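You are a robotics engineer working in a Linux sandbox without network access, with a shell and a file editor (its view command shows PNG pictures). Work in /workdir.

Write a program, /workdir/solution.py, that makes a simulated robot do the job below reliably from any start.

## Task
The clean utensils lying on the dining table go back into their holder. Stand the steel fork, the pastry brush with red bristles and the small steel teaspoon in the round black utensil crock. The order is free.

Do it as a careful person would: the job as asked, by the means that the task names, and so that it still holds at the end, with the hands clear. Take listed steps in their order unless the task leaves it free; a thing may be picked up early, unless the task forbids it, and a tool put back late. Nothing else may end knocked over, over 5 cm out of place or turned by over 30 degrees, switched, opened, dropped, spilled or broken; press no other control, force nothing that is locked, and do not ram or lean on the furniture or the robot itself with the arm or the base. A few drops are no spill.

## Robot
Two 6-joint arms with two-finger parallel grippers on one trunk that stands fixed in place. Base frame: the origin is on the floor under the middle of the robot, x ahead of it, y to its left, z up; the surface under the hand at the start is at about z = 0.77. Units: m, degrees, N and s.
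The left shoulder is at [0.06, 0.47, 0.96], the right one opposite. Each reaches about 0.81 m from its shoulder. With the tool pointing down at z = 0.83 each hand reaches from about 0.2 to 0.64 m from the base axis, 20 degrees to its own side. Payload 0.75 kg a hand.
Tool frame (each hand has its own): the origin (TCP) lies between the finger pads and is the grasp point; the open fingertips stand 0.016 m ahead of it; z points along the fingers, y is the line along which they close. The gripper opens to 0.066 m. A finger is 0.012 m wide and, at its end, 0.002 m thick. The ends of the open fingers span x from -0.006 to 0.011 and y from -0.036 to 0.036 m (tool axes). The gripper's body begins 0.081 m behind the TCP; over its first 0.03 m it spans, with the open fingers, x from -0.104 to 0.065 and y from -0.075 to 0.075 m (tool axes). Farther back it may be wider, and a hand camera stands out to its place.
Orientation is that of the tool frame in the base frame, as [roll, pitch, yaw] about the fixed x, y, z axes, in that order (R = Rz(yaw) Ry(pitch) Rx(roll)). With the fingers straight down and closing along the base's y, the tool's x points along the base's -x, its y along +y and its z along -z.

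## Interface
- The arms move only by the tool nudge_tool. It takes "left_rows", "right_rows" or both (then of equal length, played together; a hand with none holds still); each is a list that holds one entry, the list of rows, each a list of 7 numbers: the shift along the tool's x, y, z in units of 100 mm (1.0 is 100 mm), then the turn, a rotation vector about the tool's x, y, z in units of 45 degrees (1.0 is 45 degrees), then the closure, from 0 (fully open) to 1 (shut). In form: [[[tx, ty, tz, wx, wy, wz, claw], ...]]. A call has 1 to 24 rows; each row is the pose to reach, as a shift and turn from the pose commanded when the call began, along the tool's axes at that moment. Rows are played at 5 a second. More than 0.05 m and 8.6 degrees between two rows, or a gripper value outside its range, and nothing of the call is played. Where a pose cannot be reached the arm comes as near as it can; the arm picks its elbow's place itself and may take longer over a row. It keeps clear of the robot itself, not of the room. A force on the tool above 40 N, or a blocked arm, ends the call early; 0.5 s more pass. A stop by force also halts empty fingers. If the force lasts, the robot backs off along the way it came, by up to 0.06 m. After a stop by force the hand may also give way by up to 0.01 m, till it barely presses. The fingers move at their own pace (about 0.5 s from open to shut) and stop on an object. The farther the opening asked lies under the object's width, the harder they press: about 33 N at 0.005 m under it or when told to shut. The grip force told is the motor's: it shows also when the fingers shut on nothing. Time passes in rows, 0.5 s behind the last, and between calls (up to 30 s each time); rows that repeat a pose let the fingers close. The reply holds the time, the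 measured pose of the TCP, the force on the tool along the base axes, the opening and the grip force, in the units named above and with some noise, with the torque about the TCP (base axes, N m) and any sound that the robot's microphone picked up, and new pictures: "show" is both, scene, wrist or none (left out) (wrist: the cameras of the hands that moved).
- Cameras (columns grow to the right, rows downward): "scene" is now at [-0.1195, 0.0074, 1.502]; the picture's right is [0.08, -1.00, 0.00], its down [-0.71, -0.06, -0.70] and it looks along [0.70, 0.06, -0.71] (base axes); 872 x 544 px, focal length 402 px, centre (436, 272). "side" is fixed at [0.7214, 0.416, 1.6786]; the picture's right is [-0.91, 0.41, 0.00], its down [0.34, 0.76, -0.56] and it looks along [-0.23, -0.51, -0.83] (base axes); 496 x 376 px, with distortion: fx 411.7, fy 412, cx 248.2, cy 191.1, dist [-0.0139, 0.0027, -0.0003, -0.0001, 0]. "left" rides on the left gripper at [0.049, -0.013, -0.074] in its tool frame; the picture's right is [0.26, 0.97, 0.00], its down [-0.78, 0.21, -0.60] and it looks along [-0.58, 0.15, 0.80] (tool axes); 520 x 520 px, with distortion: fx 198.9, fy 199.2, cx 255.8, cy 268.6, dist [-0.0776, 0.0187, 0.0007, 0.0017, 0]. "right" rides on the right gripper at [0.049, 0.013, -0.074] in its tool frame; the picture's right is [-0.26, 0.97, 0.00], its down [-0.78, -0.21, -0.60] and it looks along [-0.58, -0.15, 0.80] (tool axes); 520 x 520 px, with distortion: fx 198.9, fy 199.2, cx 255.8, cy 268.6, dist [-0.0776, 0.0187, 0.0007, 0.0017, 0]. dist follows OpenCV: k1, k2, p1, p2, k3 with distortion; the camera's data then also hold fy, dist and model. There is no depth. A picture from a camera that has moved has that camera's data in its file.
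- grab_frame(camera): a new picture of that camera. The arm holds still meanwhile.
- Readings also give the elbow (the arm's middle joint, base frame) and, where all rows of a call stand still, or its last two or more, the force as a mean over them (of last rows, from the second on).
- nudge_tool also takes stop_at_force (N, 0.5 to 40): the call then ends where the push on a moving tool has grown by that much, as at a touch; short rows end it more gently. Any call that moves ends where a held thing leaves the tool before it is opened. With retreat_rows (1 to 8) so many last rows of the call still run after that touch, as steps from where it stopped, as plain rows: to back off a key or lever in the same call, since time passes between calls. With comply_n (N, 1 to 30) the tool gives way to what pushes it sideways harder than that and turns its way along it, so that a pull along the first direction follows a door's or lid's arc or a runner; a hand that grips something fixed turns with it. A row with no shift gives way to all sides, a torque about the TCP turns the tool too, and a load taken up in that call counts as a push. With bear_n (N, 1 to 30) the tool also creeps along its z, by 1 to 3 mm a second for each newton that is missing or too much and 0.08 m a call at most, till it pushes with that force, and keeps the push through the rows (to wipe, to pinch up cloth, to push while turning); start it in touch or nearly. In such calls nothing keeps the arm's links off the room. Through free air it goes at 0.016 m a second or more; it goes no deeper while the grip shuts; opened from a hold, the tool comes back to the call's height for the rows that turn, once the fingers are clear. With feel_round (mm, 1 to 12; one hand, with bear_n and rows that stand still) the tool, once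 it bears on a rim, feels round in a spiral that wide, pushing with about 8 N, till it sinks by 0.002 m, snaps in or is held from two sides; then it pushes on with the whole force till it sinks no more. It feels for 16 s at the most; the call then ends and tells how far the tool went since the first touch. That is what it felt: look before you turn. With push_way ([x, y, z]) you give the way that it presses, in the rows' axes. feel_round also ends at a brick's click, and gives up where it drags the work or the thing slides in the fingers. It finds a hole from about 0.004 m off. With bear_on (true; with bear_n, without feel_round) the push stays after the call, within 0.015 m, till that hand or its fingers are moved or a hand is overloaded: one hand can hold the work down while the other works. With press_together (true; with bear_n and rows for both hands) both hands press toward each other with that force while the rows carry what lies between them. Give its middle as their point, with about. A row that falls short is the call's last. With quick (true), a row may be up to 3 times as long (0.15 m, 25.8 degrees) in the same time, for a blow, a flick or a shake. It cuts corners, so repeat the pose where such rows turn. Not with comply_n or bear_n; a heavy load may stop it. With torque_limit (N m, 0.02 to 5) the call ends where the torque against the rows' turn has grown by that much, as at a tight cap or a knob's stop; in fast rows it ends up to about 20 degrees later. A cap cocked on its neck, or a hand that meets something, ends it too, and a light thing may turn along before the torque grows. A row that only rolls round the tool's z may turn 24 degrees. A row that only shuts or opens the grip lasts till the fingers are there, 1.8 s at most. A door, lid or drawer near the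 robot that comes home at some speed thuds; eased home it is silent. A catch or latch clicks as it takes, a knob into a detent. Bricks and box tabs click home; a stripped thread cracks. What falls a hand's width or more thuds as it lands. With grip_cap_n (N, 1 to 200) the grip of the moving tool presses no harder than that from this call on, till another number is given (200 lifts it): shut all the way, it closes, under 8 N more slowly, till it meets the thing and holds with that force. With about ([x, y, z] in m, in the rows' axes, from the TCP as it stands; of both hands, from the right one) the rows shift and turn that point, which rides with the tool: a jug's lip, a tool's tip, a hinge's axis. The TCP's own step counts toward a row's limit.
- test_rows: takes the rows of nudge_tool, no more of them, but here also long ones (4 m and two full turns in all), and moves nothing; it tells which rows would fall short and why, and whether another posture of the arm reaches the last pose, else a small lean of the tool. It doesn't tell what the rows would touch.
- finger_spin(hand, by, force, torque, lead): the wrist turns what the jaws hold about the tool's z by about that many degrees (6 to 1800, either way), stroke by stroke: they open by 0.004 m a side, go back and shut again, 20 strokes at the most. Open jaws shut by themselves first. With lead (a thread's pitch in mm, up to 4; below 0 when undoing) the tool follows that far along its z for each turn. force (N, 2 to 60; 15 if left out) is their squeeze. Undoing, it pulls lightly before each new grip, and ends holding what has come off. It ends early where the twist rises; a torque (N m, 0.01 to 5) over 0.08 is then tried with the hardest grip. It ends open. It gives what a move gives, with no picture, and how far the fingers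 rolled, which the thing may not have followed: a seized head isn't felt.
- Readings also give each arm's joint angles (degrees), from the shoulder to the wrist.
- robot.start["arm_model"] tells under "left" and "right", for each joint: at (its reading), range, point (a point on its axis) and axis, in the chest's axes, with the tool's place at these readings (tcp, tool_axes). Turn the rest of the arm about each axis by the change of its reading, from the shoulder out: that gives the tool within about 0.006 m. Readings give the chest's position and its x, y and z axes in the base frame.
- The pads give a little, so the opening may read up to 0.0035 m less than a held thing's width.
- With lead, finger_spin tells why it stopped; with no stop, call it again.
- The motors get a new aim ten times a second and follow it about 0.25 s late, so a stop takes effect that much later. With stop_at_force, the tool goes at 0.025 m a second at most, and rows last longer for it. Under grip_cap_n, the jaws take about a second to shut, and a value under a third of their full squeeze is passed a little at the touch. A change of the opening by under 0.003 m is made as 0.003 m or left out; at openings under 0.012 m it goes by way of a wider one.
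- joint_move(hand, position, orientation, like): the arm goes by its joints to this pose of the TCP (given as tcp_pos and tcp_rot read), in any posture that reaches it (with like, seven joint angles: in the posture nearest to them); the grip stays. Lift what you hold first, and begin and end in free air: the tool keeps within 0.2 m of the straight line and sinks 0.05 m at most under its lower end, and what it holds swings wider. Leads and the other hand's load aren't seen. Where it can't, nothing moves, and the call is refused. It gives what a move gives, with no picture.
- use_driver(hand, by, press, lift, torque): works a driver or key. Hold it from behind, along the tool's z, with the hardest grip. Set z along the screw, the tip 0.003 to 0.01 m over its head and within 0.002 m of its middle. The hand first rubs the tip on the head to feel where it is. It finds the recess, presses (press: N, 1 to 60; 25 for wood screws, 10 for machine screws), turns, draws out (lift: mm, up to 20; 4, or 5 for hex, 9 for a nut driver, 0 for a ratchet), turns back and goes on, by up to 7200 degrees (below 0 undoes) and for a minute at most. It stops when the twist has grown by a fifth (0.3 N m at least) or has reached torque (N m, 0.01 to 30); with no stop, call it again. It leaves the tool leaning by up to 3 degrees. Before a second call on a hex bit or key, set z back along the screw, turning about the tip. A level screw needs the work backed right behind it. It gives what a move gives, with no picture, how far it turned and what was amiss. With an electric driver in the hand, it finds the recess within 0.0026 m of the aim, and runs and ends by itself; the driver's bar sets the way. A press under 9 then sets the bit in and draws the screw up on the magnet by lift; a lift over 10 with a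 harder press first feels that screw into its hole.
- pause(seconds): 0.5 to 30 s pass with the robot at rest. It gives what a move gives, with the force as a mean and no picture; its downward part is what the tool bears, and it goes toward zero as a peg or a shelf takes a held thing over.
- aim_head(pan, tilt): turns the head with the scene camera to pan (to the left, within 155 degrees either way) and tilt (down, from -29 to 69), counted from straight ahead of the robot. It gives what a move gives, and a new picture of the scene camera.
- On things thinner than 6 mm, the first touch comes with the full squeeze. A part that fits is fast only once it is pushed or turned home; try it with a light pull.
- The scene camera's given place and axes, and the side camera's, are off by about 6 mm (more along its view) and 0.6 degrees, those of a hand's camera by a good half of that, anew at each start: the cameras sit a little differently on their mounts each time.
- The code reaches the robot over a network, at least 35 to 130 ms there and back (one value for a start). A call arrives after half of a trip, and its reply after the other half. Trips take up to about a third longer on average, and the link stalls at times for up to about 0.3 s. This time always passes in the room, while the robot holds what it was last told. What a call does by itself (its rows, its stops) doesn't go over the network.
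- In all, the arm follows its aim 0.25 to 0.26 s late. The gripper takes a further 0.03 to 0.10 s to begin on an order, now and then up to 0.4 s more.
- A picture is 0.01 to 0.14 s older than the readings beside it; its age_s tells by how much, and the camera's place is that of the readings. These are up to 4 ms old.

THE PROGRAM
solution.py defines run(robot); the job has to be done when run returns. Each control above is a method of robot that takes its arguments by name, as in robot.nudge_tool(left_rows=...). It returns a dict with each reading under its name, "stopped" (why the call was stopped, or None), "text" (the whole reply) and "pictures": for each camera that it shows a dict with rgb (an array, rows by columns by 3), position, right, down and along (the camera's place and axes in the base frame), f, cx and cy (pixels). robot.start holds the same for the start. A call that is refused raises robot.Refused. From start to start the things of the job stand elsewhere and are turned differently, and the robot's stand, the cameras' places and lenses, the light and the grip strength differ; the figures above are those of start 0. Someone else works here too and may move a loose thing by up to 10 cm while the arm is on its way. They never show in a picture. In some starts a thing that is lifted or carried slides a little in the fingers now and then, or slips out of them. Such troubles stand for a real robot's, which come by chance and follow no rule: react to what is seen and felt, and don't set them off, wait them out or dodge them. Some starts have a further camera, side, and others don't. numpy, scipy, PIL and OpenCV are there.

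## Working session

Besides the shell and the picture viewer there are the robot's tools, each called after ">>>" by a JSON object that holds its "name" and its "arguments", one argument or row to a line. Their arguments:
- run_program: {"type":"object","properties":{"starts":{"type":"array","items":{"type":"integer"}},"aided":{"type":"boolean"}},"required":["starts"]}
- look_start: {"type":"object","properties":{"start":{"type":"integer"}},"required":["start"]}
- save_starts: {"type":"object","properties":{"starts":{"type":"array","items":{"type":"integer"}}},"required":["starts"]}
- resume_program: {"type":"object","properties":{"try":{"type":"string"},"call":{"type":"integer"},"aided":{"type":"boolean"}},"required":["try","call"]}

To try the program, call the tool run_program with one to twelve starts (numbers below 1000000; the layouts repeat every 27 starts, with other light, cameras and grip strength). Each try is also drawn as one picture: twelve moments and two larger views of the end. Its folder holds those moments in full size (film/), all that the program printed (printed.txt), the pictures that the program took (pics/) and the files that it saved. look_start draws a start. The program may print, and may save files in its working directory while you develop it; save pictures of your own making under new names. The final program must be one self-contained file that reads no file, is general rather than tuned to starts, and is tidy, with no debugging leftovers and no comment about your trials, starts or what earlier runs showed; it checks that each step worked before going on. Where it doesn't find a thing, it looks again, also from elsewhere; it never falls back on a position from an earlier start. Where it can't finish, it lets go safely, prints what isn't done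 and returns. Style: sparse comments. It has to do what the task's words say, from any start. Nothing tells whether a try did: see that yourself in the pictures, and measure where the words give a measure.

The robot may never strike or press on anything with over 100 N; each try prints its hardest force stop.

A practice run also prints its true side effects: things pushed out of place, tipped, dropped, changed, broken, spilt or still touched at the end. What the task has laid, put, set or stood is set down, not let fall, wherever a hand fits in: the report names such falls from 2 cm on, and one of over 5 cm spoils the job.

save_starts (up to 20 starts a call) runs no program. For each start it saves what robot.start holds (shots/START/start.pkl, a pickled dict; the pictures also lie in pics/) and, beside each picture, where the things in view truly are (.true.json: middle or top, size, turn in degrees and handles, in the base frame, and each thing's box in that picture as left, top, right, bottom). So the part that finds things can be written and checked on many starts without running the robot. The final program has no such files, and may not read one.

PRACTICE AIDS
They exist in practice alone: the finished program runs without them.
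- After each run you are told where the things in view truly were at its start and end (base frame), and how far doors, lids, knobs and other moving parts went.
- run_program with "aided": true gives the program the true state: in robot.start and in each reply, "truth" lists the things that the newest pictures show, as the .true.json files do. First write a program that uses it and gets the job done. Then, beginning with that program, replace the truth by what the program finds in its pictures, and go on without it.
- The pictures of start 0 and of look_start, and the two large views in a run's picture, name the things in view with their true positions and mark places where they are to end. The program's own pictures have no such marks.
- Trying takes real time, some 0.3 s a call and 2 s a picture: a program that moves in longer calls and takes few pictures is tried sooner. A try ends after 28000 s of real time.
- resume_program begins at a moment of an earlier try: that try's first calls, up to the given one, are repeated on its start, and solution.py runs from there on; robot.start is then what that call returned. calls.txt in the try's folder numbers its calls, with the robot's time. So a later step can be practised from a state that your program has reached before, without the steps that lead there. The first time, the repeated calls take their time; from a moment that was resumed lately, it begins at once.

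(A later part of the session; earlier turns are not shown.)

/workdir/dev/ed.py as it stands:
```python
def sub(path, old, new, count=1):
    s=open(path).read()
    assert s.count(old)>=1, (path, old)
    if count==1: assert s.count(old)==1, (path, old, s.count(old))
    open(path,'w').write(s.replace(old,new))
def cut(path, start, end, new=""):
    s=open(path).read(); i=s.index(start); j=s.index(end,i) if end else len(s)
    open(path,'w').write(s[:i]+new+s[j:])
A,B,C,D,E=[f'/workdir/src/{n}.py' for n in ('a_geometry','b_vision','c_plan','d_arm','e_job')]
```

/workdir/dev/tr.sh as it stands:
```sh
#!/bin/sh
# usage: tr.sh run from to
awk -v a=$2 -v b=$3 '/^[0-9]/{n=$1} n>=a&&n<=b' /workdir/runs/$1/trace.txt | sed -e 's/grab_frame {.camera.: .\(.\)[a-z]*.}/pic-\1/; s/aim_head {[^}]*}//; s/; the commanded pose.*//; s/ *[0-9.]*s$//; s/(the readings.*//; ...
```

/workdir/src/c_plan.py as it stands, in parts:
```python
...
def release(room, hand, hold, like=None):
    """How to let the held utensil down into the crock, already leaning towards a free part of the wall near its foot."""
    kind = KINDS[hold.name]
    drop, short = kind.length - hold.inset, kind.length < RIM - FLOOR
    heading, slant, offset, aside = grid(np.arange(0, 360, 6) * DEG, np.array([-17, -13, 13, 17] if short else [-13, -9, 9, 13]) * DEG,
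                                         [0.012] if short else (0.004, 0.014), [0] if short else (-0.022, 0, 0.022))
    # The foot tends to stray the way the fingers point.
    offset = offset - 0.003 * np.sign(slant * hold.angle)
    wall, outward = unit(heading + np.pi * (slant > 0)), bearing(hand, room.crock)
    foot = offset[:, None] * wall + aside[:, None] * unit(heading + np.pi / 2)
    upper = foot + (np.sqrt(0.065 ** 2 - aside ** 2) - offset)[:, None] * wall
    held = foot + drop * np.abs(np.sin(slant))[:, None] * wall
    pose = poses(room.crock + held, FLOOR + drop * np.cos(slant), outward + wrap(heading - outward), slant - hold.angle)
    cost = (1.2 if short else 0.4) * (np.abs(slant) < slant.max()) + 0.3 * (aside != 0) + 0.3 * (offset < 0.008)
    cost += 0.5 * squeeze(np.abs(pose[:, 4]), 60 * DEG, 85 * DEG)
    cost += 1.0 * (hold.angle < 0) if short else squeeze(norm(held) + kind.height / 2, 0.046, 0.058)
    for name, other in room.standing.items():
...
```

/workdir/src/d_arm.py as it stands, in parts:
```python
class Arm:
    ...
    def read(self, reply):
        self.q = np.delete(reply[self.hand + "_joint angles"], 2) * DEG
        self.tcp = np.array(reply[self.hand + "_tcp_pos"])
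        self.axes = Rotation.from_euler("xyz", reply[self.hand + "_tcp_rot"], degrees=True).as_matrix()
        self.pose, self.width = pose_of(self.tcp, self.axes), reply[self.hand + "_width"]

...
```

```bash
cd /workdir; cat src/e_job.py; cat dev/harness.py; cat build.sh
```

```text
class Job:
    def __init__(self, robot):
        self.robot, self.room, self.crock, self.surveyed, self.offsets = robot, None, None, {}, []
        self.arms = {hand: Arm(robot, hand) for hand in SIDE}
        self.todo, self.tries, self.sought = list(KINDS), dict.fromkeys(KINDS, 0), set()

    def travel(self, arm, goal, pace=1.0):
        hold = arm.load.hold if arm.load else None
        arm.follow(route(self.room, arm.hand, arm.pose, goal, max(arm.opening, arm.width), hold), pace)

    def clear_hands(self):
        """Put back whatever is still held and take both hands out of the way."""
        for arm in self.arms.values():
            if arm.load and arm.width > 0.003:
                self.lay_down(arm, arm.load.pose)
            arm.load = None
            if arm.pose[2] < 0.84:
                arm.grip(max(arm.opening, 0.03))
                arm.move([arm.pose + 0.05 * UP], 0.5)
            rest = np.array([0.27, -0.45 * SIDE[arm.hand], 1.12, 0, 0, 0])
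            if norm(arm.pose[:3] - rest[:3]) > 0.02:
                if self.room:
                    self.travel(arm, rest)
                arm.rest_at(rest)

    def survey(self):
        for pan, tilt in ((0, 47), (-20, 38), (20, 38)):
            view = self.robot.aim_head(pan=pan, tilt=tilt)["pictures"]["scene"]
            self.crock, score = find_crock(view, (0.62, 0), (0.28, 0.56))
            if score > CROCK_SHOWS:
                break
        else:
            raise Trouble("the crock is not to be seen")
        room = self.room = self.room or Room(find_table(view))
        bottle = find_bottle(view, room)
        room.crock, room.bottle = self.crock, room.bottle if bottle is None else bottle
        room.lying = find_utensils(view, room, (0.55, room.outline[:, 1].mean()), 0.5, self.todo)
        self.surveyed = dict(room.lying)
        self.todo = [name for name in KINDS if name in self.todo or name in room.lying]
        note("survey", room.crock, room.lying, score)

    def search(self, name):
        """Look for a utensil with the hands' cameras: on both sides of the crock, then over the open table."""
        room = self.room
        away = np.arctan2(room.crock[1], room.crock[0])
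        spots = [room.crock + 0.08 * unit(away) + 0.16 * unit(away + side * np.pi / 2) for side in (1, -1)]
        for spot in spots + [np.array([0.55, room.outline[:, 1].mean() + y]) for y in (0.2, -0.2)]:
            arm = self.arms["left" if spot[1] > 0.05 else "right"]
            pose = poses(spot, 1.1, bearing(arm.hand, spot), 20 * DEG)
            arm.opening = FULL_OPENING
            self.travel(arm, pose_of(*forward(arm.hand, inverse(arm.hand, pose - 0.03 * np.r_[unit(pose[3]), 0, 0, 0, 0]))[:2]))
            found = find_utensils(arm.look(), room, spot, 0.25, self.todo)
            note("search", spot, found)
            self.clear_hands()
            if name in found:
                room.lying[name] = found[name]
                return
        self.sought.add(name)

    def sight(self, arm, name, pose):
        """Come over the utensil and find it with the hand's camera."""
        room, expected = self.room, self.room.lying[name].middle
        arm.opening = FULL_OPENING
        self.travel(arm, pose + 0.09 * UP)
        seen = find_utensils(arm.look(), room, expected, 0.07, self.todo).get(name)
        note("sight", seen)
        if seen is None:
            room.misses.append(expected)
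            raise Trouble("it is not where it was seen")
        room.shift(np.clip(seen.middle - expected, -0.02, 0.02))
        room.lying[name] = seen

    def look_closely(self, arm, name, by_end=False, table=TABLE):
        """Refine the utensil's place, if enough of it shows."""
        best = refine(arm.look(), name, self.room.lying[name], table, by_end)
        note("closely", best)
        if best.score < GONE:
            raise Trouble("it is no longer there")
        if best.score > SHOWS - 0.05:
            self.room.lying[name] = best

    def rake(self, name, step):
        arm = self.arms[step.hand]

        def goal():
            thing = self.room.lying[name]
            return table_poses(thing.middle + turn(2, thing.yaw)[:2, :2] @ step.spot, *step.pose[3:5])

        self.sight(arm, name, step.pose)
        arm.move([goal() + 0.07 * UP, goal() + 0.03 * UP], 0.4)
        self.look_closely(arm, name)
        arm.grip(0)
        arm.settle(goal() + 0.018 * UP)
        arm.touch_down(goal())
        start = arm.pose - 0.005 * UP
        arm.move([start, start + [*step.stroke, 0, 0, 0, 0]], 0.2, False)
        arm.move([arm.pose + 0.08 * UP], 0.5, False)

    def refit(self, grasp, angles):
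        """The grasp on the utensil as it is now seen that is most like this one."""
        def change(other):
            return np.abs(wrap(other.pose[3:] - grasp.pose[3:])).sum() / (8 * DEG) + norm(other.pose[:2] - grasp.pose[:2]) / 0.03

        options = grasps(self.room, grasp.hand, grasp.hold.name, self.room.lying[grasp.hold.name], angles)
        best = min(options, key=lambda option: option.cost + change(option), default=None)
        if best is None or change(best) > 6 or best.cost > grasp.cost + 6:
            raise Trouble("it cannot be taken as planned")
        note("refit", best)
        return best

    def pick(self, grasp, angles):
        """Take the utensil, aiming with the hand's camera."""
        arm, room, name = self.arms[grasp.hand], self.room, grasp.hold.name
        kind, by_end = KINDS[name], angles is not CARRY_ANGLES
        self.sight(arm, name, grasp.pose)
        grasp = self.refit(grasp, angles)
        arm.opening = grasp.opening
        arm.move([grasp.pose + 0.07 * UP, grasp.pose + 0.03 * UP], 0.4)
        self.look_closely(arm, name, by_end)
        grasp = self.refit(grasp, angles)
        goal, inset, arm.opening = grasp.pose, grasp.hold.inset, grasp.opening
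        for _ in range(3):
            arm.settle(goal + 0.018 * UP)
            arm.touch_down(goal)
            self.look_closely(arm, name, by_end, TABLE + min(arm.pose[2] - goal[2], 0.005))
            thing = room.lying[name]
            goal = table_poses(thing.middle + (inset - kind.length / 2) * unit(thing.yaw), goal[3], goal[4])
            ahead, aside = (arm.pose[:2] - goal[:2]) @ turn(2, thing.yaw)[:2, :2]
            note("touch", ahead, aside, arm.pose[2] - goal[2])
            if abs(aside) < max(0.6 * grasp.slack, 0.004) and -max(0.004, 0.3 * inset) < ahead < max(0.007, 0.3 * inset):
                break
            arm.move([arm.pose + 0.018 * UP], 0.3, False)
        else:
            raise Trouble("the fingers do not come down beside it")
        arm.grip(0)
        if not 0.003 < arm.width < max(kind.widths) + 0.008:
            room.misses.append(room.lying[name].middle)
            raise Trouble("the fingers missed it")
        arm.load = grasp._replace(hold=Hold(name, inset + ahead, np.sign(grasp.hold.angle) * np.pi / 2 - arm.pose[4]))
        if name in self.surveyed and norm(offset := thing.middle - self.surveyed[name].middle) < 0.03:
            self.offsets.append(offset)
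        room.misses.clear()
        self.sought.clear()
        arm.move([arm.pose + 0.04 * UP], 0.4, False)
        arm.check_load()
        return arm

    def lay_down(self, arm, goal):
        self.travel(arm, goal + 0.04 * UP, 0.6)
        arm.check_load()
        arm.touch_down(goal)
        arm.let_go(0.026)
        arm.move([arm.pose + 0.07 * UP], 0.5)

    def relay(self, step):
        """Lay the utensil where it can be taken by the end of its handle."""
        arm = self.pick(step.grasp, CARRY_ANGLES)
        goal = staging(self.room, arm.load, step.taker, step.angles)[1]
        if goal is None:
            raise Trouble("there is no free place to lay it")
        self.lay_down(arm, goal)

    def crock_for_hand(self):
        """The crock's place, corrected by how the head's camera has misjudged the utensils picked so far."""
        return self.crock + [-0.005, 0] + 0.7 * np.median(self.offsets or [[0, 0]], 0)

    def crock_moved(self):
        crock, score = find_crock(self.robot.grab_frame(camera="scene")["pictures"]["scene"], self.crock, (0.13, 0.13))
        note("crock", crock, score)
        moved = score > CROCK_SHOWS and norm(crock - self.crock) > 0.012
        if moved:
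            self.crock = crock
            self.room.crock = self.crock_for_hand()
        return moved

    def way_in(self, arm, like=None):
        way = release(self.room, arm.hand, arm.load.hold, like)
        if way is None:
            raise Trouble("there is no way into the crock")
        note("release", way, arm.load.hold)
        return way

    def stand(self, step):
        arm, room = self.pick(step.grasp, step.angles), self.room
        room.crock = self.crock_for_hand()
        name, way, rise = arm.load.hold.name, self.way_in(arm), 0.0

        def level(share):
            return lowered(way, share) + rise * UP

        self.travel(arm, way.top, 0.7)
        if self.crock_moved():
            way = self.way_in(arm)
            self.travel(arm, way.top, 0.7)
        try:
            for shares in ([0.35, 0.6], [0.6, 0.8, 0.87]):
                arm.move([level(share) for share in shares], 0.4)
                rim = find_rim(arm.look(), room.crock)
                note("rim", rim)
                if rim is not None:
                    ahead = np.sign(way.pose[4]) * unit(way.pose[3])
                    room.crock = (self.crock_for_hand() + rim[:2] - 0.007 * ahead) / 2
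                    rise, way = np.clip(rim[2] - RIM, -0.006, 0.008), self.way_in(arm, way.pose)
                elif shares[-1] == 0.6 and self.crock_moved():
                    raise Trouble("the crock has been moved")
            arm.settle(level(0.87))
            if arm.pose[2] > level(0.87)[2] + 0.0075:
                raise Trouble("it catches on the crock")
            arm.move([level(1)], 0.15, False)
            arm.check_load()
            debug_look(arm)
            arm.let_go(0.011)
            self.todo.remove(name)
            room.standing[name] = way
        finally:
            arm.move([level(0) if arm.load else arm.pose + 0.1 * UP], 0.4, False)

    def advance(self, name):
        """Take the next step with this utensil; False if there is none."""
        room = self.room
        if name not in room.lying and name not in self.sought:
            self.search(name)
        if name not in room.lying:
            return False
        room.standing.pop(name, None)
        step = plan(room, name)
        note("plan", step and step._replace(**{"angles": None} if isinstance(step, Plan) else {}))
        if isinstance(step, Rake):
            self.tries[name] += 1
            room.failed.append(step.pose)
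            self.rake(name, step)
        elif step:
            try:
                (self.relay if step.taker else self.stand)(step)
            except Trouble:
                room.failed.append(step.grasp.pose)
                raise
        return step is not None

    def step(self):
        """Go on with one of the utensils, putting off those that keep giving trouble."""
        for name in sorted(self.todo, key=lambda name: self.tries[name] // 4):
            try:
                if self.tries[name] < 12 and self.advance(name):
                    return True
            except (Trouble, self.robot.Refused) as trouble:
                print(f"{name}: {str(trouble).split(';')[0]}")
                self.tries[name] += 1
                return True
        return False


def run(robot):
    job = Job(robot)
    for steps_left in range(36, -3, -1):
        try:
            job.clear_hands()
            job.survey()
            if steps_left <= 0 or not job.step():
                break
        except (Trouble, robot.Refused) as trouble:
            print(str(trouble).split(";")[0])
    for name in job.todo:
        print(f"Not done: the {name} " + ("still lies on the table." if job.room and name in job.room.lying else "is not to be seen."))
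    if not job.todo:
        print("The teaspoon, the fork and the pastry brush stand in the crock.")


import pickle, time, traceback
_TRACE = open("trace.txt", "w")
_LOG = []


def trace(*a):
    print(*a, file=_TRACE, flush=True)


def note(what, *a):
    def f(x):
        if isinstance(x, dict): return "{" + " ".join(k[:2] + f(v) for k, v in x.items()) + "}"
        if isinstance(x, Lying): return "(%.3f %.3f y%.0f s%.2f)" % (*x.middle, wrap(x.yaw) / DEG, x.score)
        if isinstance(x, Hold): return "%s in%.1f b%.0f" % (x.name[:2], x.inset * 1000, x.angle / DEG)
        if isinstance(x, Grasp): return "%s c%.1f %s %s op%.0f sl%.0f" % (x.hand[0], x.cost, f(x.pose), f(x.hold), x.opening * 1000, x.slack * 1000)
        if isinstance(x, Release): return "c%.1f %s foot%s head%s" % (x.cost, f(x.pose), np.round(x.foot * 1000), np.round(x.upper * 1000))
        if isinstance(x, (Plan, Rake)): return " ".join(map(f, x))
        if isinstance(x, np.ndarray) and len(x) == 6: return "[%.4f %.4f %.4f h%.0f t%.0f]" % (*x[:3], *wrap(x[3:5]) / DEG)
        if isinstance(x, np.ndarray): return str(np.round(x, 4))
        if isinstance(x, (float, np.floating)): return "%.4f" % x
        return str(x)
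    _LOG[-1].setdefault("data", {})[what] = [_plain(x) for x in a]
    trace("#", what, *map(f, a))


def debug_look(arm):
    arm.look()


def _plain(x):
    if isinstance(x, tuple) and hasattr(x, "_fields"): return {k: _plain(v) for k, v in x._asdict().items()}
    if isinstance(x, dict): return {k: _plain(v) for k, v in x.items()}
    return x


class _Proxy:
    Refused = None

    def __init__(self, robot):
        self._r, self.start, self.Refused, self.n = robot, robot.start, robot.Refused, 0
        self.job = None

    def __getattr__(self, name):
        def call(**kw):
            t = time.time()
            r = getattr(self._r, name)(**kw)
            self.n += 1
            stack = [f.name for f in traceback.extract_stack()[:-1]]
            where = ">".join(stack[stack.index("run") + 1:]) if "run" in stack else ""
            where = where.replace("run>", "").replace(">sweep>play", "").replace(">_logged_move>follow", "").replace(">play", "").replace("step>", "")
            arms = {h: dict(aim=a.aim, way=a.way.copy(), bias=a.bias.copy(), opening=a.opening) for h, a in _JOB[0].arms.items()}
            for v in r.get("pictures", {}).values():
                v["truth"] = r.get("truth")
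            _LOG.append(dict(n=self.n, name=name, where=where, kw=kw, arms=arms, todo=list(_JOB[0].todo), reply={k: v for k, v in r.items() if k != "pictures"}))
            hand = "left" if "left_rows" in kw else "right" if "right_rows" in kw else kw.get("hand")
            if hand:
                R = Rotation.from_euler("xyz", r[hand + "_tcp_rot"], degrees=True).as_matrix()
                p = pose_of(np.array(r[hand + "_tcp_pos"]), R)
                trace(self.n, where, hand[0], "t%.0f" % r["clock"], "rows", len(kw.get(hand + "_rows", [[]])[0]), "[%.4f %.4f %.4f] h%.0f t%.1f l%.1f" % (*p[:3], *p[3:] / DEG),
                      "F%.0f" % norm(np.array(r[hand + "_wrist_force"])), "w%.4f g%.0f" % (r[hand + "_width"], r[hand + "_grip_force"]),
                      r["stopped"] or "", r.get("sound", ""), "%.1fs" % (time.time() - t))
            else:
                T = r.get("truth") or []
                T = T["things"] if isinstance(T, dict) else T
                trace(self.n, where, name, kw, "; ".join("%s %s y%.0f z%s" % (x["name"][:2], x["centre"], x["yaw"], x["foot_top_z"]) for x in T if x["name"] in _JOB[0].todo[:1] or (x["name"] in KINDS and x["centre"][2] > 0.79)), "%.1fs" % (time.time() - t))
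            return r
        return call


_JOB, _run, _init, _move = [], run, Job.__init__, Arm.follow


def _job_init(self, robot):
    _init(self, robot)
    _JOB.append(self)


def _logged_move(self, knots, *a, **k):
    _move(self, knots, *a, **k)
    q = knots[-1]
    e = (self.pose - pose_of(*forward(self.hand, q)[:2]))
    _LOG[-1].update(goal=q, end_aim=self.aim, hand=self.hand)
    trace("      miss mm", np.round(e[:3] * 1000, 1), "deg", np.round(wrap(e[3:]) / DEG, 1))


Job.__init__, Arm.follow = _job_init, _logged_move


def run(robot):
    try:
        _run(_Proxy(robot))
    finally:
        pickle.dump(_LOG, open("log.pkl", "wb"))
#!/bin/sh
cd /workdir
cat src/a_geometry.py src/b_vision.py src/c_plan.py src/d_arm.py src/e_job.py > solution.py
for f in "$@"; do cat dev/$f.py >> solution.py; done
python3 -m py_compile solution.py && wc -l solution.py
```

```bash
cd /workdir; cat dev/land.py; cat dev/v.sh; cat tmp/p5.py; python3 dev/land.py te 'runs/02[3-9]*' > tmp/l1.txt 2>&1; python3 dev/land.py te 'runs/03*' >> tmp/l1.txt 2>&1; wc -l tmp/l1.txt; awk '{for(i=1;i<=NF;i++) if($i=="fall") f=$(i+1); if (f>50) print}' tmp/l1.txt
```

```text
import pickle,sys,glob,numpy as np
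def ends(t,c,L):
    y,ti=np.radians([t['yaw'],t['tilt']]); d=np.array([np.cos(y),np.sin(y)])*abs(np.cos(ti)); m=np.array(t['centre'][:2])-c
    return m+d*L/2,m-d*L/2,np.degrees(np.arcsin(abs(np.cos(ti))))
name=sys.argv[1]; Ln={'te':.13,'fo':.18,'pa':.206}[name]
for r in sorted(sum((glob.glob(a) for a in sys.argv[2:]),[])):
    try: L=pickle.load(open(r+'/log.pkl','rb'))
    except: continue
    seq=[];c=None;rel=None
    for e in L:
        T=e['reply'].get('truth') or []; T=T['things'] if isinstance(T,dict) else T; T={t['name'][:2]:t for t in T}
        if 'ut' in T: c=np.array(T['ut']['centre'][:2])
        if 'release' in e.get('data',{}): rel=e['data']['release']
        if name in T and c is not None: seq.append((e,T[name],c,rel))
    for i,(e,t,c,rel) in enumerate(seq[:-1]):
        t2=seq[i+1][1]
        if np.linalg.norm(np.array(t['centre'][:2])-c)<0.07 and t['foot_top_z'][0]>0.777 and t2['foot_top_z'][0]<0.776 and t['foot_top_z'][0]<0.88:
            f,u,l=ends(t,c,Ln); w=(u-f)/np.linalg.norm(u-f); B=np.array([w,[-w[1],w[0]]])
            f2,u2,l2=ends(t2,seq[i+1][2],Ln); f3,u3,l3=ends(seq[-1][1],seq[-1][2],Ln)
            b=rel[1]['angle'] if rel and isinstance(rel[1],dict) else 0
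            print(r[5:],'b%4.0f'%np.degrees(b),'fall %2.0f'%((t['foot_top_z'][0]-.774)*1e3),'lean %2.0f'%l,'foot',np.round(B@f*1e3).astype(int),'upper r%2.0f'%(np.linalg.norm(u)*1e3),'-> lean %2.0f'%l2,'dfoot',np.round(B@(f2-f)*1e3).astype(int),'upper',np.round(B@u2*1e3).astype(int),'end %2.0f'%l3,seq[i+1][0]['where'][-22:])
#!/bin/sh
# usage: v.sh towards_wall_mm up_mm extra_lean_deg
cat > /workdir/dev/e11.py <<F


def _exp(robot):
    job = Job(robot)
    arm = min(job.arms.values(), key=lambda a: a.width)
    arm.opening = 0
    p = arm.pose
    sign = 1 if p[4] < -60 * DEG or 0 < p[4] < 60 * DEG else -1
    q0 = inverse(arm.hand, p)
    q1 = inverse(arm.hand, p + [*sign * $1 / 1000 * unit(p[3]), $2 / 1000, 0, -sign * $3 * DEG, 0])
    arm.sweep([arm.aim + q1 - q0], 0.2)
    arm.look()
    arm.opening = arm.width + 0.011
    arm.play([arm.aim] * 3)
    arm.look()


_run = _exp
F
/workdir/build.sh harness e11 >/dev/null
exec(open('/workdir/tmp/p2.py').read().split("if __name__")[0])
for n in range(27):
    room=mk(n); s='%2d r%.3f l%.3f '%(n,norm(room.crock-shoulder('right')[:2]),norm(room.crock-shoulder('left')[:2]))
    for hand in SIDE:
      for b in (55,65,-55):
        h=Hold('teaspoon',0.014,b*DEG); r=release(room,hand,h)
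        if r:
            foot=placed(hand,inverse(hand,r.pose),load_points(h))[-1]
            s+=' | %s b%d c%.1f f%.0f t%.0f'%(hand[0],b,r.cost,(foot[2]-FLOOR)*1e3,r.pose[4]/DEG)
    print(s)
59 tmp/l1.txt
024_start218 b  60 fall 67 lean 11 foot [20  2] upper r44 -> lean 14 dfoot [17 18] upper [35 51] end 14 ance>stand>let_go>grip
024_start224 b  70 fall 79 lean 16 foot [23 -4] upper r59 -> lean 66 dfoot [36 10] upper [-56 -23] end 66 ance>stand>let_go>grip
024_start233 b  60 fall 67 lean 16 foot [23  0] upper r58 -> lean 11 dfoot [13  8] upper [54 26] end 11 ance>stand>let_go>grip
024_start240 b  54 fall 87 lean 22 foot [18 -3] upper r66 -> lean 23 dfoot [5 1] upper [54 38] end 23 ance>stand>let_go>grip
026_start224 b   0 fall 76 lean 16 foot [16 -1] upper r52 -> lean  8 dfoot [17 -8] upper [ 51 -12] end  8 _exp
027_start224 b   0 fall 71 lean 16 foot [23 -4] upper r59 -> lean 66 dfoot [34 -9] upper [-56  22] end 66 _exp
028_start224 b   0 fall 80 lean 22 foot [13 -1] upper r62 -> lean 29 dfoot [  7 -10] upper [-24 -55] end 29 _exp
029_start243 b  55 fall 64 lean 18 foot [ 2 -6] upper r42 -> lean 21 dfoot [ 15 -13] upper [63 -9] end 21 ance>stand>let_go>grip
029_start245 b  55 fall 92 lean 17 foot [12 -2] upper r50 -> lean 68 dfoot [17 53] upper [-35 -51] end 68 ance>stand>let_go>grip
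029_start251 b  55 fall 61 lean 14 foot [-3 -1] upper r28 -> lean 27 dfoot [ 6 -7] upper [ 50 -44] end 27 ance>stand>let_go>grip
031_start297 b  54 fall 69 lean 19 foot [14  7] upper r57 -> lean 18 dfoot [9 0] upper [62 17] end 11 ance>stand>let_go>grip
031_start299 b  60 fall 74 lean 17 foot [19 -1] upper r57 -> lean 13 dfoot [16  8] upper [61 20] end 13 ance>stand>let_go>grip
031_start305 b  60 fall 79 lean 20 foot [17  0] upper r61 -> lean 18 dfoot [ 12 -10] upper [67  4] end 18 ance>stand>let_go>grip
031_start306 b  70 fall 57 lean 17 foot [3 5] upper r42 -> lean 20 dfoot [15 16] upper [62 15] end 20 ance>stand>let_go>grip
031_start313 b  54 fall 77 lean 16 foot [10 -5] upper r46 -> lean  0 dfoot [29  1] upper [39 -5] end 23 ance>stand>let_go>grip
032_start324 b  60 fall 73 lean 18 foot [21 -2] upper r61 -> lean 69 dfoot [ 29 -27] upper [-53  35] end 69 ance>stand>let_go>grip
032_start326 b -60 fall 77 lean 17 foot [20 -9] upper r58 -> lean 13 dfoot [17  6] upper [61 14] end 11 ance>stand>let_go>grip
032_start336 b  70 fall 53 lean 16 foot [8 3] upper r44 -> lean 20 dfoot [9 0] upper [62  2] end 20 ance>stand>let_go>grip
032_start345 b  70 fall 54 lean 11 foot [8 4] upper r33 -> lean 17 dfoot [15  6] upper [52 34] end 17 ance>stand>let_go>grip
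```

```bash
cd /workdir; dev/tr.sh 032_start324 0 80 | cut -c1-220
```

```text
1 clear_hands>rest_at>hop r t2 r0 [0.2740 -0.4489 1.1166] h0 t-0.6 l-0.2 F12 w0.0661 g0
2 clear_hands>rest_at>hop l t4 r0 [0.2731 0.4484 1.1163] h-0 t-1.3 l0.0 F13 w0.0661 g0
3 survey te [0.548, 0.199, 0.772] y177 z[0.77, 0.775]
# survey [ 0.7435 -0.1795] {te(0.541 0.199 y176 s0.54) fo(0.575 -0.167 y-94 s0.50) pa(0.483 0.031 y8 s0.62)} 0.6268
# plan 10.1175 l c0.0 [0.5615 0.1976 0.7725 h-3 t5] te in45.0 b-95 op33 sl12 right None
4 advance>relay>pick>sight>travel l t15 r18 [0.5608 0.1971 0.8633] h-3 t4.9 l-0.0 F27 w0.0661 g0 miss [-0.7 -0.5 0.7] 
5 advance>relay>pick>sight>look pic-l te [0.548, 0.199, 0.772] y177 z[0.77, 0.775]
# sight (0.547 0.198 y-177 s0.50)
# refit l c0.3 [0.5679 0.1989 0.7725 h-7 t5] te in45.0 b-95 op36 sl12
6 advance>relay>pick>move l t19 r8 [0.5664 0.1998 0.8021] h-7 t4.9 l0.0 F7 w0.0360 g0 miss [-1.5 0.9 -0.5] 
7 advance>relay>pick>look_closely>look pic-l te [0.548, 0.199, 0.772] y177 z[0.77, 0.775]
# closely (0.550 0.202 y-177 s0.48)
# refit l c0.3 [0.5709 0.2027 0.7725 h-7 t5] te in45.0 b-95 op36 sl12
8 advance>relay>pick>settle>move l t20 r3 [0.5714 0.2023 0.7923] h-7 t4.7 l-0.0 F23 w0.0360 g0 miss [ 0.5 -0.4 1.8] 
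9 advance>relay>pick>touch_down>move l t22 r5 [0.5734 0.2030 0.7778] h-7 t5.3 l-0.3 F6 w0.0360 g0 miss [2.4 0.3 2.2] 
10 advance>relay>pick>touch_down l t23 r3 [0.5729 0.2031 0.7738] h-7 t5.3 l-0.3 F8 w0.0360 g0
11 advance>relay>pick>touch_down l t24 r3 [0.5731 0.2030 0.7736] h-7 t5.4 l-0.3 F17 w0.0357 g0
12 advance>relay>pick>touch_down l t25 r2 [0.5730 0.2031 0.7737] h-7 t5.4 l-0.3 F10 w0.0357 g0
13 advance>relay>pick>look_closely>look pic-l te [0.548, 0.199, 0.772] y177 z[0.77, 0.775]
# closely (0.540 0.202 y-176 s0.45)
# touch -0.0126 0.0007 0.0011
14 advance>relay>pick>grip l t27 r3 [0.5719 0.2021 0.7732] h-7 t5.3 l-0.4 F6 w0.0107 g33
15 advance>relay>pick>move l t29 r8 [0.5712 0.2044 0.8086] h-7 t4.9 l-0.1 F10 w0.0107 g33 miss [-0.7 2.4 -4.6] 
16 advance>relay>lay_down>travel l t34 r21 [0.5101 0.1558 0.8083] h-63 t3.4 l-0.0 F20 w0.0107 g33
17 advance>relay>lay_down>travel l t39 r21 [0.4427 0.1190 0.8100] h-120 t5.2 l0.5 F23 w0.0107 g33 miss [ 3. -0.3 -2.6] 
18 advance>relay>lay_down>touch_down>move l t42 r12 [0.4397 0.1195 0.7800] h-120 t5.0 l0.3 F6 w0.0107 g33 miss [0. 0.2 4.4] 
19 advance>relay>lay_down>touch_down l t43 r3 [0.4401 0.1190 0.7764] h-120 t5.0 l0.4 F9 w0.0107 g33
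20 advance>relay>lay_down>touch_down l t44 r3 [0.4405 0.1189 0.7746] h-120 t5.0 l0.5 F13 w0.0107 g33
21 advance>relay>lay_down>touch_down l t45 r3 [0.4409 0.1182 0.7745] h-120 t5.0 l0.8 F17 w0.0107 g33
22 advance>relay>lay_down>touch_down l t46 r2 [0.4410 0.1181 0.7745] h-120 t5.0 l0.8 F9 w0.0107 g33
23 advance>relay>lay_down>let_go>grip l t48 r3 [0.4425 0.1171 0.7752] h-120 t5.1 l1.2 F7 w0.0362 g0
24 advance>relay>lay_down>move l t50 r9 [0.4401 0.1179 0.8438] h-120 t5.0 l1.1 F9 w0.0368 g0 miss [-2.4 0.8 -1.4] 
25 clear_hands>travel l t54 r14 [0.3550 0.2841 0.9823] h-61 t2.3 l0.6 F15 w0.0368 g0
26 clear_hands>travel l t57 r14 [0.2692 0.4496 1.1197] h-0 t-0.1 l0.3 F9 w0.0368 g0 miss [-0.8 -0.4 -0.3] 
27 clear_hands>rest_at>hop l t58 r0 [0.2693 0.4502 1.1201] h-0 t-0.1 l-0.1 F5 w0.0368 g0
28 survey te [0.454, 0.132, 0.772] y53 z[0.77, 0.775]
# survey [ 0.742 -0.179] {te(0.448 0.132 y51 s0.59) fo(0.575 -0.168 y-93 s0.50) pa(0.483 0.031 y8 s0.62)} 0.6327
# plan 7.6625 r c7.7 [0.4183 0.0944 0.7747 h51 t30] te in14.0 b60 op35 sl12 None None
29 advance>stand>pick>sight>travel r t68 r24 [0.4179 0.0940 0.8641] h51 t29.7 l-0.0 F28 w0.0661 g0 miss [-0.4 -0.4 -0.6] 
30 advance>stand>pick>sight>look pic-r te [0.454, 0.132, 0.772] y53 z[0.77, 0.775]
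# sight (0.455 0.119 y54 s0.48)
# refit r c7.8 [0.4266 0.0806 0.7747 h51 t30] te in14.0 b60 op36 sl12
31 advance>stand>pick>move r t71 r10 [0.4267 0.0796 0.8055] h51 t30.1 l-0.1 F8 w0.0360 g0 miss [ 0. -1. 0.8] 
32 advance>stand>pick>look_closely>look pic-r te [0.454, 0.132, 0.772] y53 z[0.77, 0.775]
# closely (0.454 0.121 y54 s0.46)
# refit r c7.8 [0.4259 0.0825 0.7747 h51 t30] te in14.0 b60 op36 sl12
33 advance>stand>pick>settle>move r t73 r3 [0.4249 0.0821 0.7919] h50 t30.0 l0.1 F21 w0.0360 g0 miss [-1. -0.4 -0.9] 
34 advance>stand>pick>touch_down>move r t74 r4 [0.4254 0.0833 0.7804] h50 t30.2 l-0.0 F10 w0.0360 g0 miss [-0.5 0.8 2.7] 
35 advance>stand>pick>touch_down r t76 r3 [0.4252 0.0831 0.7751] h51 t30.0 l-0.1 F18 w0.0360 g0
36 advance>stand>pick>touch_down r t77 r3 [0.4251 0.0831 0.7719] h51 t30.1 l-0.2 F19 w0.0360 g0
37 advance>stand>pick>touch_down r t78 r3 [0.4259 0.0840 0.7720] h51 t30.3 l-0.2 F27 w0.0360 g0
38 advance>stand>pick>touch_down r t79 r2 [0.4262 0.0842 0.7719] h51 t30.4 l-0.3 F7 w0.0360 g0
39 advance>stand>pick>look_closely>look pic-r te [0.454, 0.132, 0.772] y53 z[0.77, 0.775]
# closely (0.457 0.125 y54 s0.47)
# touch -0.0026 0.0007 -0.0028
40 advance>stand>pick>grip r t81 r3 [0.4315 0.0797 0.7715] h50 t30.3 l-0.6 F6 w0.0110 g33
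41 advance>stand>pick>move r t83 r8 [0.4297 0.0818 0.8111] h51 t30.2 l-0.6 F10 w0.0110 g32 miss [-1.8 2.1 -0.4] 
# release c6.9 [0.6909 -0.1702 0.9553 h168 t-77] foot[-15. 3.] head[-64. 14.] te in11.4 b60
42 advance>stand>travel r t87 r18 [0.5315 -0.0132 0.9101] h94 t7.7 l-40.6 F16 w0.0110 g33
43 advance>stand>travel r t91 r18 [0.6056 -0.1293 1.0439] h158 t-56.8 l-29.9 F24 w0.0110 g33
44 advance>stand>travel r t96 r18 [0.6971 -0.1717 1.0870] h168 t-76.2 l-0.1 F28 w0.0110 g33 miss [-0.6 -0. -1.4] 
45 advance>stand>crock_moved pic-s te [0.711, -0.168, 1.038] y-9 z[0.975, 1.1]
# crock [ 0.7395 -0.1795] 0.3094
46 advance>stand>move r t98 r9 [0.6940 -0.1710 1.0087] h168 t-76.3 l-0.1 F6 w0.0110 g33 miss [ 0.1 -0.1 0.1] 
47 advance>stand>look pic-r te [0.707, -0.168, 0.956] y-9 z[0.894, 1.019]
# rim [ 0.762 -0.1955 0.944 ]
# release c7.0 [0.6987 -0.1770 0.9553 h168 t-77] foot[-15. 3.] head[-64. 14.] te in11.4 b60
48 advance>stand>move r t100 r7 [0.6981 -0.1763 0.9766] h168 t-76.7 l-0.2 F6 w0.0110 g33 miss [-0.6 0.7 -0. ] 
49 advance>stand>look pic-r te [0.711, -0.173, 0.923] y-9 z[0.861, 0.985]
# rim [ 0.7568 -0.1908 0.949 ]
# release c6.9 [0.6961 -0.1746 0.9553 h168 t-77] foot[-15. 3.] head[-64. 14.] te in11.4 b60
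50 advance>stand>move r t102 r5 [0.6964 -0.1736 0.9639] h168 t-76.7 l-0.3 F7 w0.0110 g33 miss [0.3 1.1 0.6] 
51 advance>stand>debug_look>look pic-r te [0.709, -0.171, 0.91] y-8 z[0.847, 0.972]
52 advance>stand>let_go>grip r t104 r3 [0.6960 -0.1740 0.9618] h168 t-76.6 l-0.0 F7 w0.0220 g0
53 advance>stand>move r t107 r13 [0.6960 -0.1728 1.0593] h168 t-76.7 l-0.1 F8 w0.0220 g0 miss [ 0. 1.2 -2.5] 
54 clear_hands>travel r t113 r24 [0.4388 -0.3242 1.0968] h100 t-46.0 l-0.4 F10 w0.0220 g0
55 clear_hands>travel r t118 r24 [0.2684 -0.4513 1.1202] h-0 t0.2 l-0.4 F14 w0.0220 g0 miss [-1.6 -1.3 0.2] 
56 clear_hands>rest_at>hop r t119 r0 [0.2689 -0.4505 1.1196] h-0 t-0.1 l0.0 F3 w0.0220 g0
57 survey te [0.75, -0.182, 0.8] y140 z[0.774, 0.826]; fo [0.585, -0.17, 0.772] y-93 z[0.77, 0.775]
# survey [ 0.7435 -0.1795] {fo(0.575 -0.168 y-93 s0.50) pa(0.483 0.031 y8 s0.63)} 0.6322
# plan 5.9583 r c1.4 [0.5757 -0.1694 0.7747 h-103 t-30] fo in94.5 b120 op35 sl11 right None
58 advance>relay>pick>sight>travel r t131 r16 [0.3777 -0.3214 1.0172] h-67 t-19.2 l0.1 F7 w0.0658 g0
59 advance>relay>pick>sight>travel r t134 r16 [0.5755 -0.1699 0.8640] h-103 t-29.9 l0.2 F23 w0.0658 g0 miss [-0.2 -0.5 -0.8] 
60 advance>relay>pick>sight>look pic-r te [0.75, -0.182, 0.8] y140 z[0.774, 0.826]; fo [0.585, -0.17, 0.772] y-93 z[0.77, 0.775]
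# sight (0.581 -0.172 y-91 s0.60)
# refit r c1.6 [0.5812 -0.1733 0.7747 h-101 t-30] fo in94.5 b120 op35 sl11
61 advance>relay>pick>move r t138 r7 [0.5812 -0.1748 0.8069] h-101 t-29.9 l0.1 F7 w0.0357 g0 miss [-0. -1.5 2.1] 
62 advance>relay>pick>look_closely>look pic-r te [0.75, -0.182, 0.8] y140 z[0.774, 0.826]; fo [0.585, -0.17, 0.772] y-93 z[0.77, 0.775]
# closely (0.582 -0.170 y-91 s0.55)
# refit r c1.8 [0.5822 -0.1720 0.7747 h-101 t-30] fo in94.5 b120 op35 sl11
63 advance>relay>pick>settle>move r t139 r3 [0.5817 -0.1723 0.7923] h-101 t-29.7 l-0.2 F16 w0.0357 g0 miss [-0.5 -0.3 -0.4] 
64 advance>relay>pick>touch_down>move r t141 r5 [0.5802 -0.1712 0.7768] h-101 t-29.8 l-0.3 F6 w0.0357 g0 miss [-2. 0.8 -1. ] 
65 advance>relay>pick>touch_down r t142 r3 [0.5802 -0.1712 0.7722] h-101 t-29.8 l-0.3 F6 w0.0357 g0
66 advance>relay>pick>touch_down r t143 r3 [0.5802 -0.1712 0.7711] h-100 t-29.9 l-0.3 F10 w0.0360 g1
67 advance>relay>pick>touch_down r t144 r2 [0.5802 -0.1711 0.7710] h-101 t-30.0 l-0.3 F6 w0.0357 g0
68 advance>relay>pick>look_closely>look pic-r te [0.75, -0.182, 0.8] y140 z[0.774, 0.826]; fo [0.585, -0.17, 0.772] y-93 z[0.77, 0.775]
# closely (0.583 -0.166 y-91 s0.50)
# touch 0.0036 -0.0031 -0.0038
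69 advance>relay>pick>grip r t146 r3 [0.5788 -0.1700 0.7708] h-100 t-30.0 l-0.7 F7 w0.0107 g33
70 advance>relay>pick>move r t148 r8 [0.5765 -0.1698 0.8068] h-100 t-29.8 l-1.0 F9 w0.0107 g33 miss [-2.3 0.2 -4. ] 
71 advance>relay>lay_down>travel r t154 r21 [0.5386 -0.2181 0.8138] h-60 t-29.7 l-0.1 F26 w0.0107 g33 miss [ 0.1 -0.7 -0.9] 
72 advance>relay>lay_down>touch_down>move r t156 r8 [0.5386 -0.2174 0.7786] h-60 t-29.9 l0.1 F4 w0.0107 g33 miss [0.1 0. 0.8] 
73 advance>relay>lay_down>touch_down r t157 r3 [0.5384 -0.2176 0.7762] h-60 t-29.9 l0.2 F7 w0.0107 g33
74 advance>relay>lay_down>touch_down r t158 r3 [0.5388 -0.2171 0.7741] h-60 t-30.0 l0.3 F8 w0.0107 g33
75 advance>relay>lay_down>touch_down r t160 r3 [0.5393 -0.2168 0.7740] h-60 t-30.2 l0.4 F14 w0.0107 g33
76 advance>relay>lay_down>touch_down r t160 r2 [0.5392 -0.2165 0.7740] h-60 t-30.3 l0.4 F7 w0.0107 g33
77 advance>relay>lay_down>let_go>grip r t162 r3 [0.5403 -0.2165 0.7746] h-60 t-30.4 l0.6 F6 w0.0362 g0
78 advance>relay>lay_down>move r t164 r9 [0.5400 -0.2170 0.8423] h-60 t-30.4 l0.4 F9 w0.0368 g0 miss [-0.3 -0.5 -2.3] 
79 clear_hands>travel r t168 r17 [0.2701 -0.4491 1.1191] h0 t0.1 l0.2 F8 w0.0368 g0 miss [ 0.1 0.9 -0.9] 
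80 clear_hands>rest_at>hop r t169 r0 [0.2700 -0.4502 1.1193] h0 t-0.0 l0.2 F2 w0.0368 g0
```

```bash
cd /workdir; python3 dev/land.py te 'runs/0*' > tmp/l1.txt 2>&1; wc -l tmp/l1.txt; echo "--- final lean > 24"; awk '{for(i=1;i<=NF;i++) if($i=="end") f=$(i+1); if (f>24) print}' tmp/l1.txt; cat dev/e12.py; python3 tmp/p5.py
```

```text
5 tmp/l1.txt
--- final lean > 24


def _exp(robot):
    job = Job(robot)
    for _ in range(12):
        try:
            job.clear_hands()
            job.survey()
            if "teaspoon" not in job.todo:
                break
            job.advance("teaspoon")
        except (Trouble, robot.Refused) as trouble:
            print(str(trouble).split(";")[0])


_run = _exp
 0 r0.748 l0.947  | r b55 c6.9 f65 t-72 | r b65 c7.7 f70 t-82 | r b-55 c7.9 f65 t72
 1 r0.669 l0.966  | r b55 c2.1 f21 t-42 | r b65 c2.1 f45 t-48 | r b-55 c3.9 f41 t42
 2 r0.752 l0.998  | r b55 c6.9 f65 t-72 | r b65 c7.7 f70 t-82 | r b-55 c7.9 f65 t72
 3 r0.622 l0.940  | r b55 c0.6 f23 t-38 | r b65 c1.8 f45 t-48 | r b-55 c2.1 f36 t38
 4 r0.607 l0.874  | r b55 c0.6 f23 t-38 | r b65 c1.8 f45 t-48 | r b-55 c2.1 f36 t38
 5 r0.601 l0.854  | r b55 c0.6 f23 t-38 | r b65 c1.8 f45 t-48 | r b-55 c2.1 f36 t38
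 6 r0.696 l0.985  | r b55 c6.8 f65 t-72 | r b65 c3.2 f41 t-52 | r b-55 c7.9 f65 t72
 7 r0.580 l0.958  | r b55 c0.6 f23 t-38 | r b65 c1.8 f45 t-48 | r b-55 c2.1 f36 t38
 8 r0.743 l0.834  | r b55 c6.9 f65 t-72 | r b65 c7.7 f70 t-82 | r b-55 c7.9 f65 t72 | l b65 c9.3 f70 t-82
 9 r0.694 l0.918  | r b55 c6.8 f65 t-72 | r b65 c3.1 f41 t-52 | r b-55 c7.9 f65 t72
10 r0.526 l0.844  | r b55 c0.5 f23 t-38 | r b65 c1.8 f45 t-48 | r b-55 c2.1 f36 t38
11 r0.512 l0.734  | r b55 c0.5 f23 t-38 | r b65 c1.8 f45 t-48 | r b-55 c2.1 f36 t38 | l b55 c6.8 f65 t-72 | l b65 c7.7 f70 t-82 | l b-55 c7.9 f65 t72
12 r0.691 l0.763  | r b55 c6.8 f65 t-72 | r b65 c3.1 f41 t-52 | r b-55 c7.9 f65 t72 | l b55 c6.9 f65 t-72 | l b65 c7.7 f70 t-82 | l b-55 c7.9 f65 t72
13 r0.572 l0.909  | r b55 c0.6 f23 t-38 | r b65 c1.8 f45 t-48 | r b-55 c2.1 f36 t38
14 r0.547 l0.952  | r b55 c0.5 f23 t-38 | r b65 c1.8 f45 t-48 | r b-55 c2.1 f36 t38
15 r0.470 l0.944  | r b55 c0.5 f23 t-38 | r b65 c1.8 f45 t-48 | r b-55 c2.2 f36 t38
16 r0.725 l0.970  | r b55 c6.8 f65 t-72 | r b65 c7.7 f70 t-82 | r b-55 c7.9 f65 t72
17 r0.685 l0.850  | r b55 c6.8 f65 t-72 | r b65 c2.5 f45 t-48 | r b-55 c7.9 f65 t72
18 r0.655 l0.738  | r b55 c1.4 f23 t-38 | r b65 c1.9 f45 t-48 | r b-55 c2.5 f36 t38 | l b55 c6.8 f65 t-72 | l b65 c7.7 f70 t-82 | l b-55 c7.9 f65 t72
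19 r0.543 l0.909  | r b55 c0.5 f23 t-38 | r b65 c1.8 f45 t-48 | r b-55 c2.1 f36 t38
20 r0.610 l0.816  | r b55 c0.6 f23 t-38 | r b65 c1.8 f45 t-48 | r b-55 c2.1 f36 t38 | l b55 c7.7 f65 t-72 | l b65 c8.1 f70 t-82 | l b-55 c8.7 f65 t72
21 r0.695 l0.975  | r b55 c6.8 f65 t-72 | r b65 c3.2 f41 t-52 | r b-55 c7.9 f65 t72
22 r0.515 l0.784  | r b55 c0.5 f23 t-38 | r b65 c1.8 f45 t-48 | r b-55 c2.1 f36 t38 | l b55 c7.0 f65 t-72 | l b65 c7.7 f70 t-82 | l b-55 c8.0 f65 t72
23 r0.709 l1.019  | r b55 c6.8 f65 t-72 | r b65 c4.1 f41 t-52 | r b-55 c7.9 f65 t72
24 r0.718 l0.913  | r b55 c6.8 f65 t-72 | r b65 c7.7 f70 t-82 | r b-55 c7.9 f65 t72
25 r0.505 l0.983  | r b55 c0.5 f23 t-38 | r b65 c1.8 f45 t-48 | r b-55 c2.1 f36 t38
26 r0.553 l0.839  | r b55 c0.5 f23 t-38 | r b65 c1.8 f45 t-48 | r b-55 c2.1 f36 t38
```

```bash
cd /workdir; cat tmp/l1.txt | tail -5; python3 dev/land.py te 'runs/01[5-9]*' 'runs/02*' 'runs/03*' > tmp/l1.txt 2>&1; wc -l tmp/l1.txt; echo "--- final lean > 23"; awk '{for(i=1;i<=NF;i++) if($i=="end") f=$(i+1); if (f>23) print}' tmp/l1.txt; tail -3 tmp/l1.txt
```

```text
Traceback (most recent call last):
  File "/workdir/dev/land.py", line 11, in <module>
    T=e['reply'].get('truth') or []; T=T['things'] if isinstance(T,dict) else T; T={t['name'][:2]:t for t in T}
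      ~^^^^^^^^^
TypeError: tuple indices must be integers or slices, not str
73 tmp/l1.txt
--- final lean > 23
016_start197 b  60 fall 66 lean 19 foot [-6  2] upper r36 -> lean 30 dfoot [ 4 -3] upper [ 61 -16] end 30 ance>stand>let_go>grip
016_start213 b  64 fall 67 lean 19 foot [-7 -3] upper r36 -> lean 26 dfoot [15 11] upper [65  3] end 26 ance>stand>let_go>grip
024_start224 b  70 fall 79 lean 16 foot [23 -4] upper r59 -> lean 66 dfoot [36 10] upper [-56 -23] end 66 ance>stand>let_go>grip
027_start224 b   0 fall 71 lean 16 foot [23 -4] upper r59 -> lean 66 dfoot [34 -9] upper [-56  22] end 66 _exp
028_start224 b   0 fall 80 lean 22 foot [13 -1] upper r62 -> lean 29 dfoot [  7 -10] upper [-24 -55] end 29 _exp
029_start245 b  55 fall 92 lean 17 foot [12 -2] upper r50 -> lean 68 dfoot [17 53] upper [-35 -51] end 68 ance>stand>let_go>grip
029_start251 b  55 fall 61 lean 14 foot [-3 -1] upper r28 -> lean 27 dfoot [ 6 -7] upper [ 50 -44] end 27 ance>stand>let_go>grip
029_start255 b  70 fall 50 lean 22 foot [-1  5] upper r48 -> lean 24 dfoot [ 13 -11] upper [63 10] end 24 ance>stand>let_go>grip
032_start324 b  60 fall 73 lean 18 foot [21 -2] upper r61 -> lean 69 dfoot [ 29 -27] upper [-53  35] end 69 ance>stand>let_go>grip
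032_start342 b  75 fall 38 lean 12 foot [17  7] upper r44 -> lean 19 dfoot [1 0] upper [60 10] end 19 ance>stand>let_go>grip
032_start345 b  70 fall 54 lean 11 foot [8 4] upper r33 -> lean 17 dfoot [15  6] upper [52 34] end 17 ance>stand>let_go>grip
032_start348 b  75 fall 37 lean  7 foot [20 -7] upper r37 -> lean 17 dfoot [ 1 -1] upper [ 59 -16] end 17 ance>stand>let_go>grip
```

```bash
cd /workdir; mkdir -p old/v019; cp src/* old/v019/; python3 - <<'E'
exec(open('/workdir/dev/ed.py').read())
sub(C,'''                                         [0.012] if short else (0.004, 0.014), [0] if short else (-0.022, 0, 0.022))
    # The foot tends to stray the way the fingers point.
    offset = offset - 0.003 * np.sign(slant * hold.angle)
''','''                                         [0.006] if short else (0.004, 0.014), [0] if short else (-0.022, 0, 0.022))
    # A long utensil's foot strays the way the fingers point; the short one's skips towards the wall, more so if that is the near one.
    offset = offset + (0.003 if short else -0.003) * np.sign(slant * hold.angle)
''')
E
./build.sh harness e12; python3 tmp/p5.py | sed -n '1p;3p;9p;17p;25p'; python3 -c "
print([n for n in range(351,520) if n%27 in (0,2,8)])"
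```

```text
1294 solution.py
 0 r0.748 l0.947  | r b55 c7.1 f65 t-72 | r b65 c8.3 f72 t-82 | r b-55 c8.2 f65 t72
 2 r0.752 l0.998  | r b55 c7.1 f65 t-72 | r b65 c8.3 f72 t-82 | r b-55 c8.2 f65 t72
 8 r0.743 l0.834  | r b55 c7.1 f65 t-72 | r b65 c8.3 f72 t-82 | r b-55 c8.2 f65 t72
16 r0.725 l0.970  | r b55 c7.1 f65 t-72 | r b65 c8.2 f72 t-82 | r b-55 c8.2 f65 t72
24 r0.718 l0.913  | r b55 c7.1 f65 t-72 | r b65 c8.2 f72 t-82 | r b-55 c8.2 f65 t72
[351, 353, 359, 378, 380, 386, 405, 407, 413, 432, 434, 440, 459, 461, 467, 486, 488, 494, 513, 515]
```

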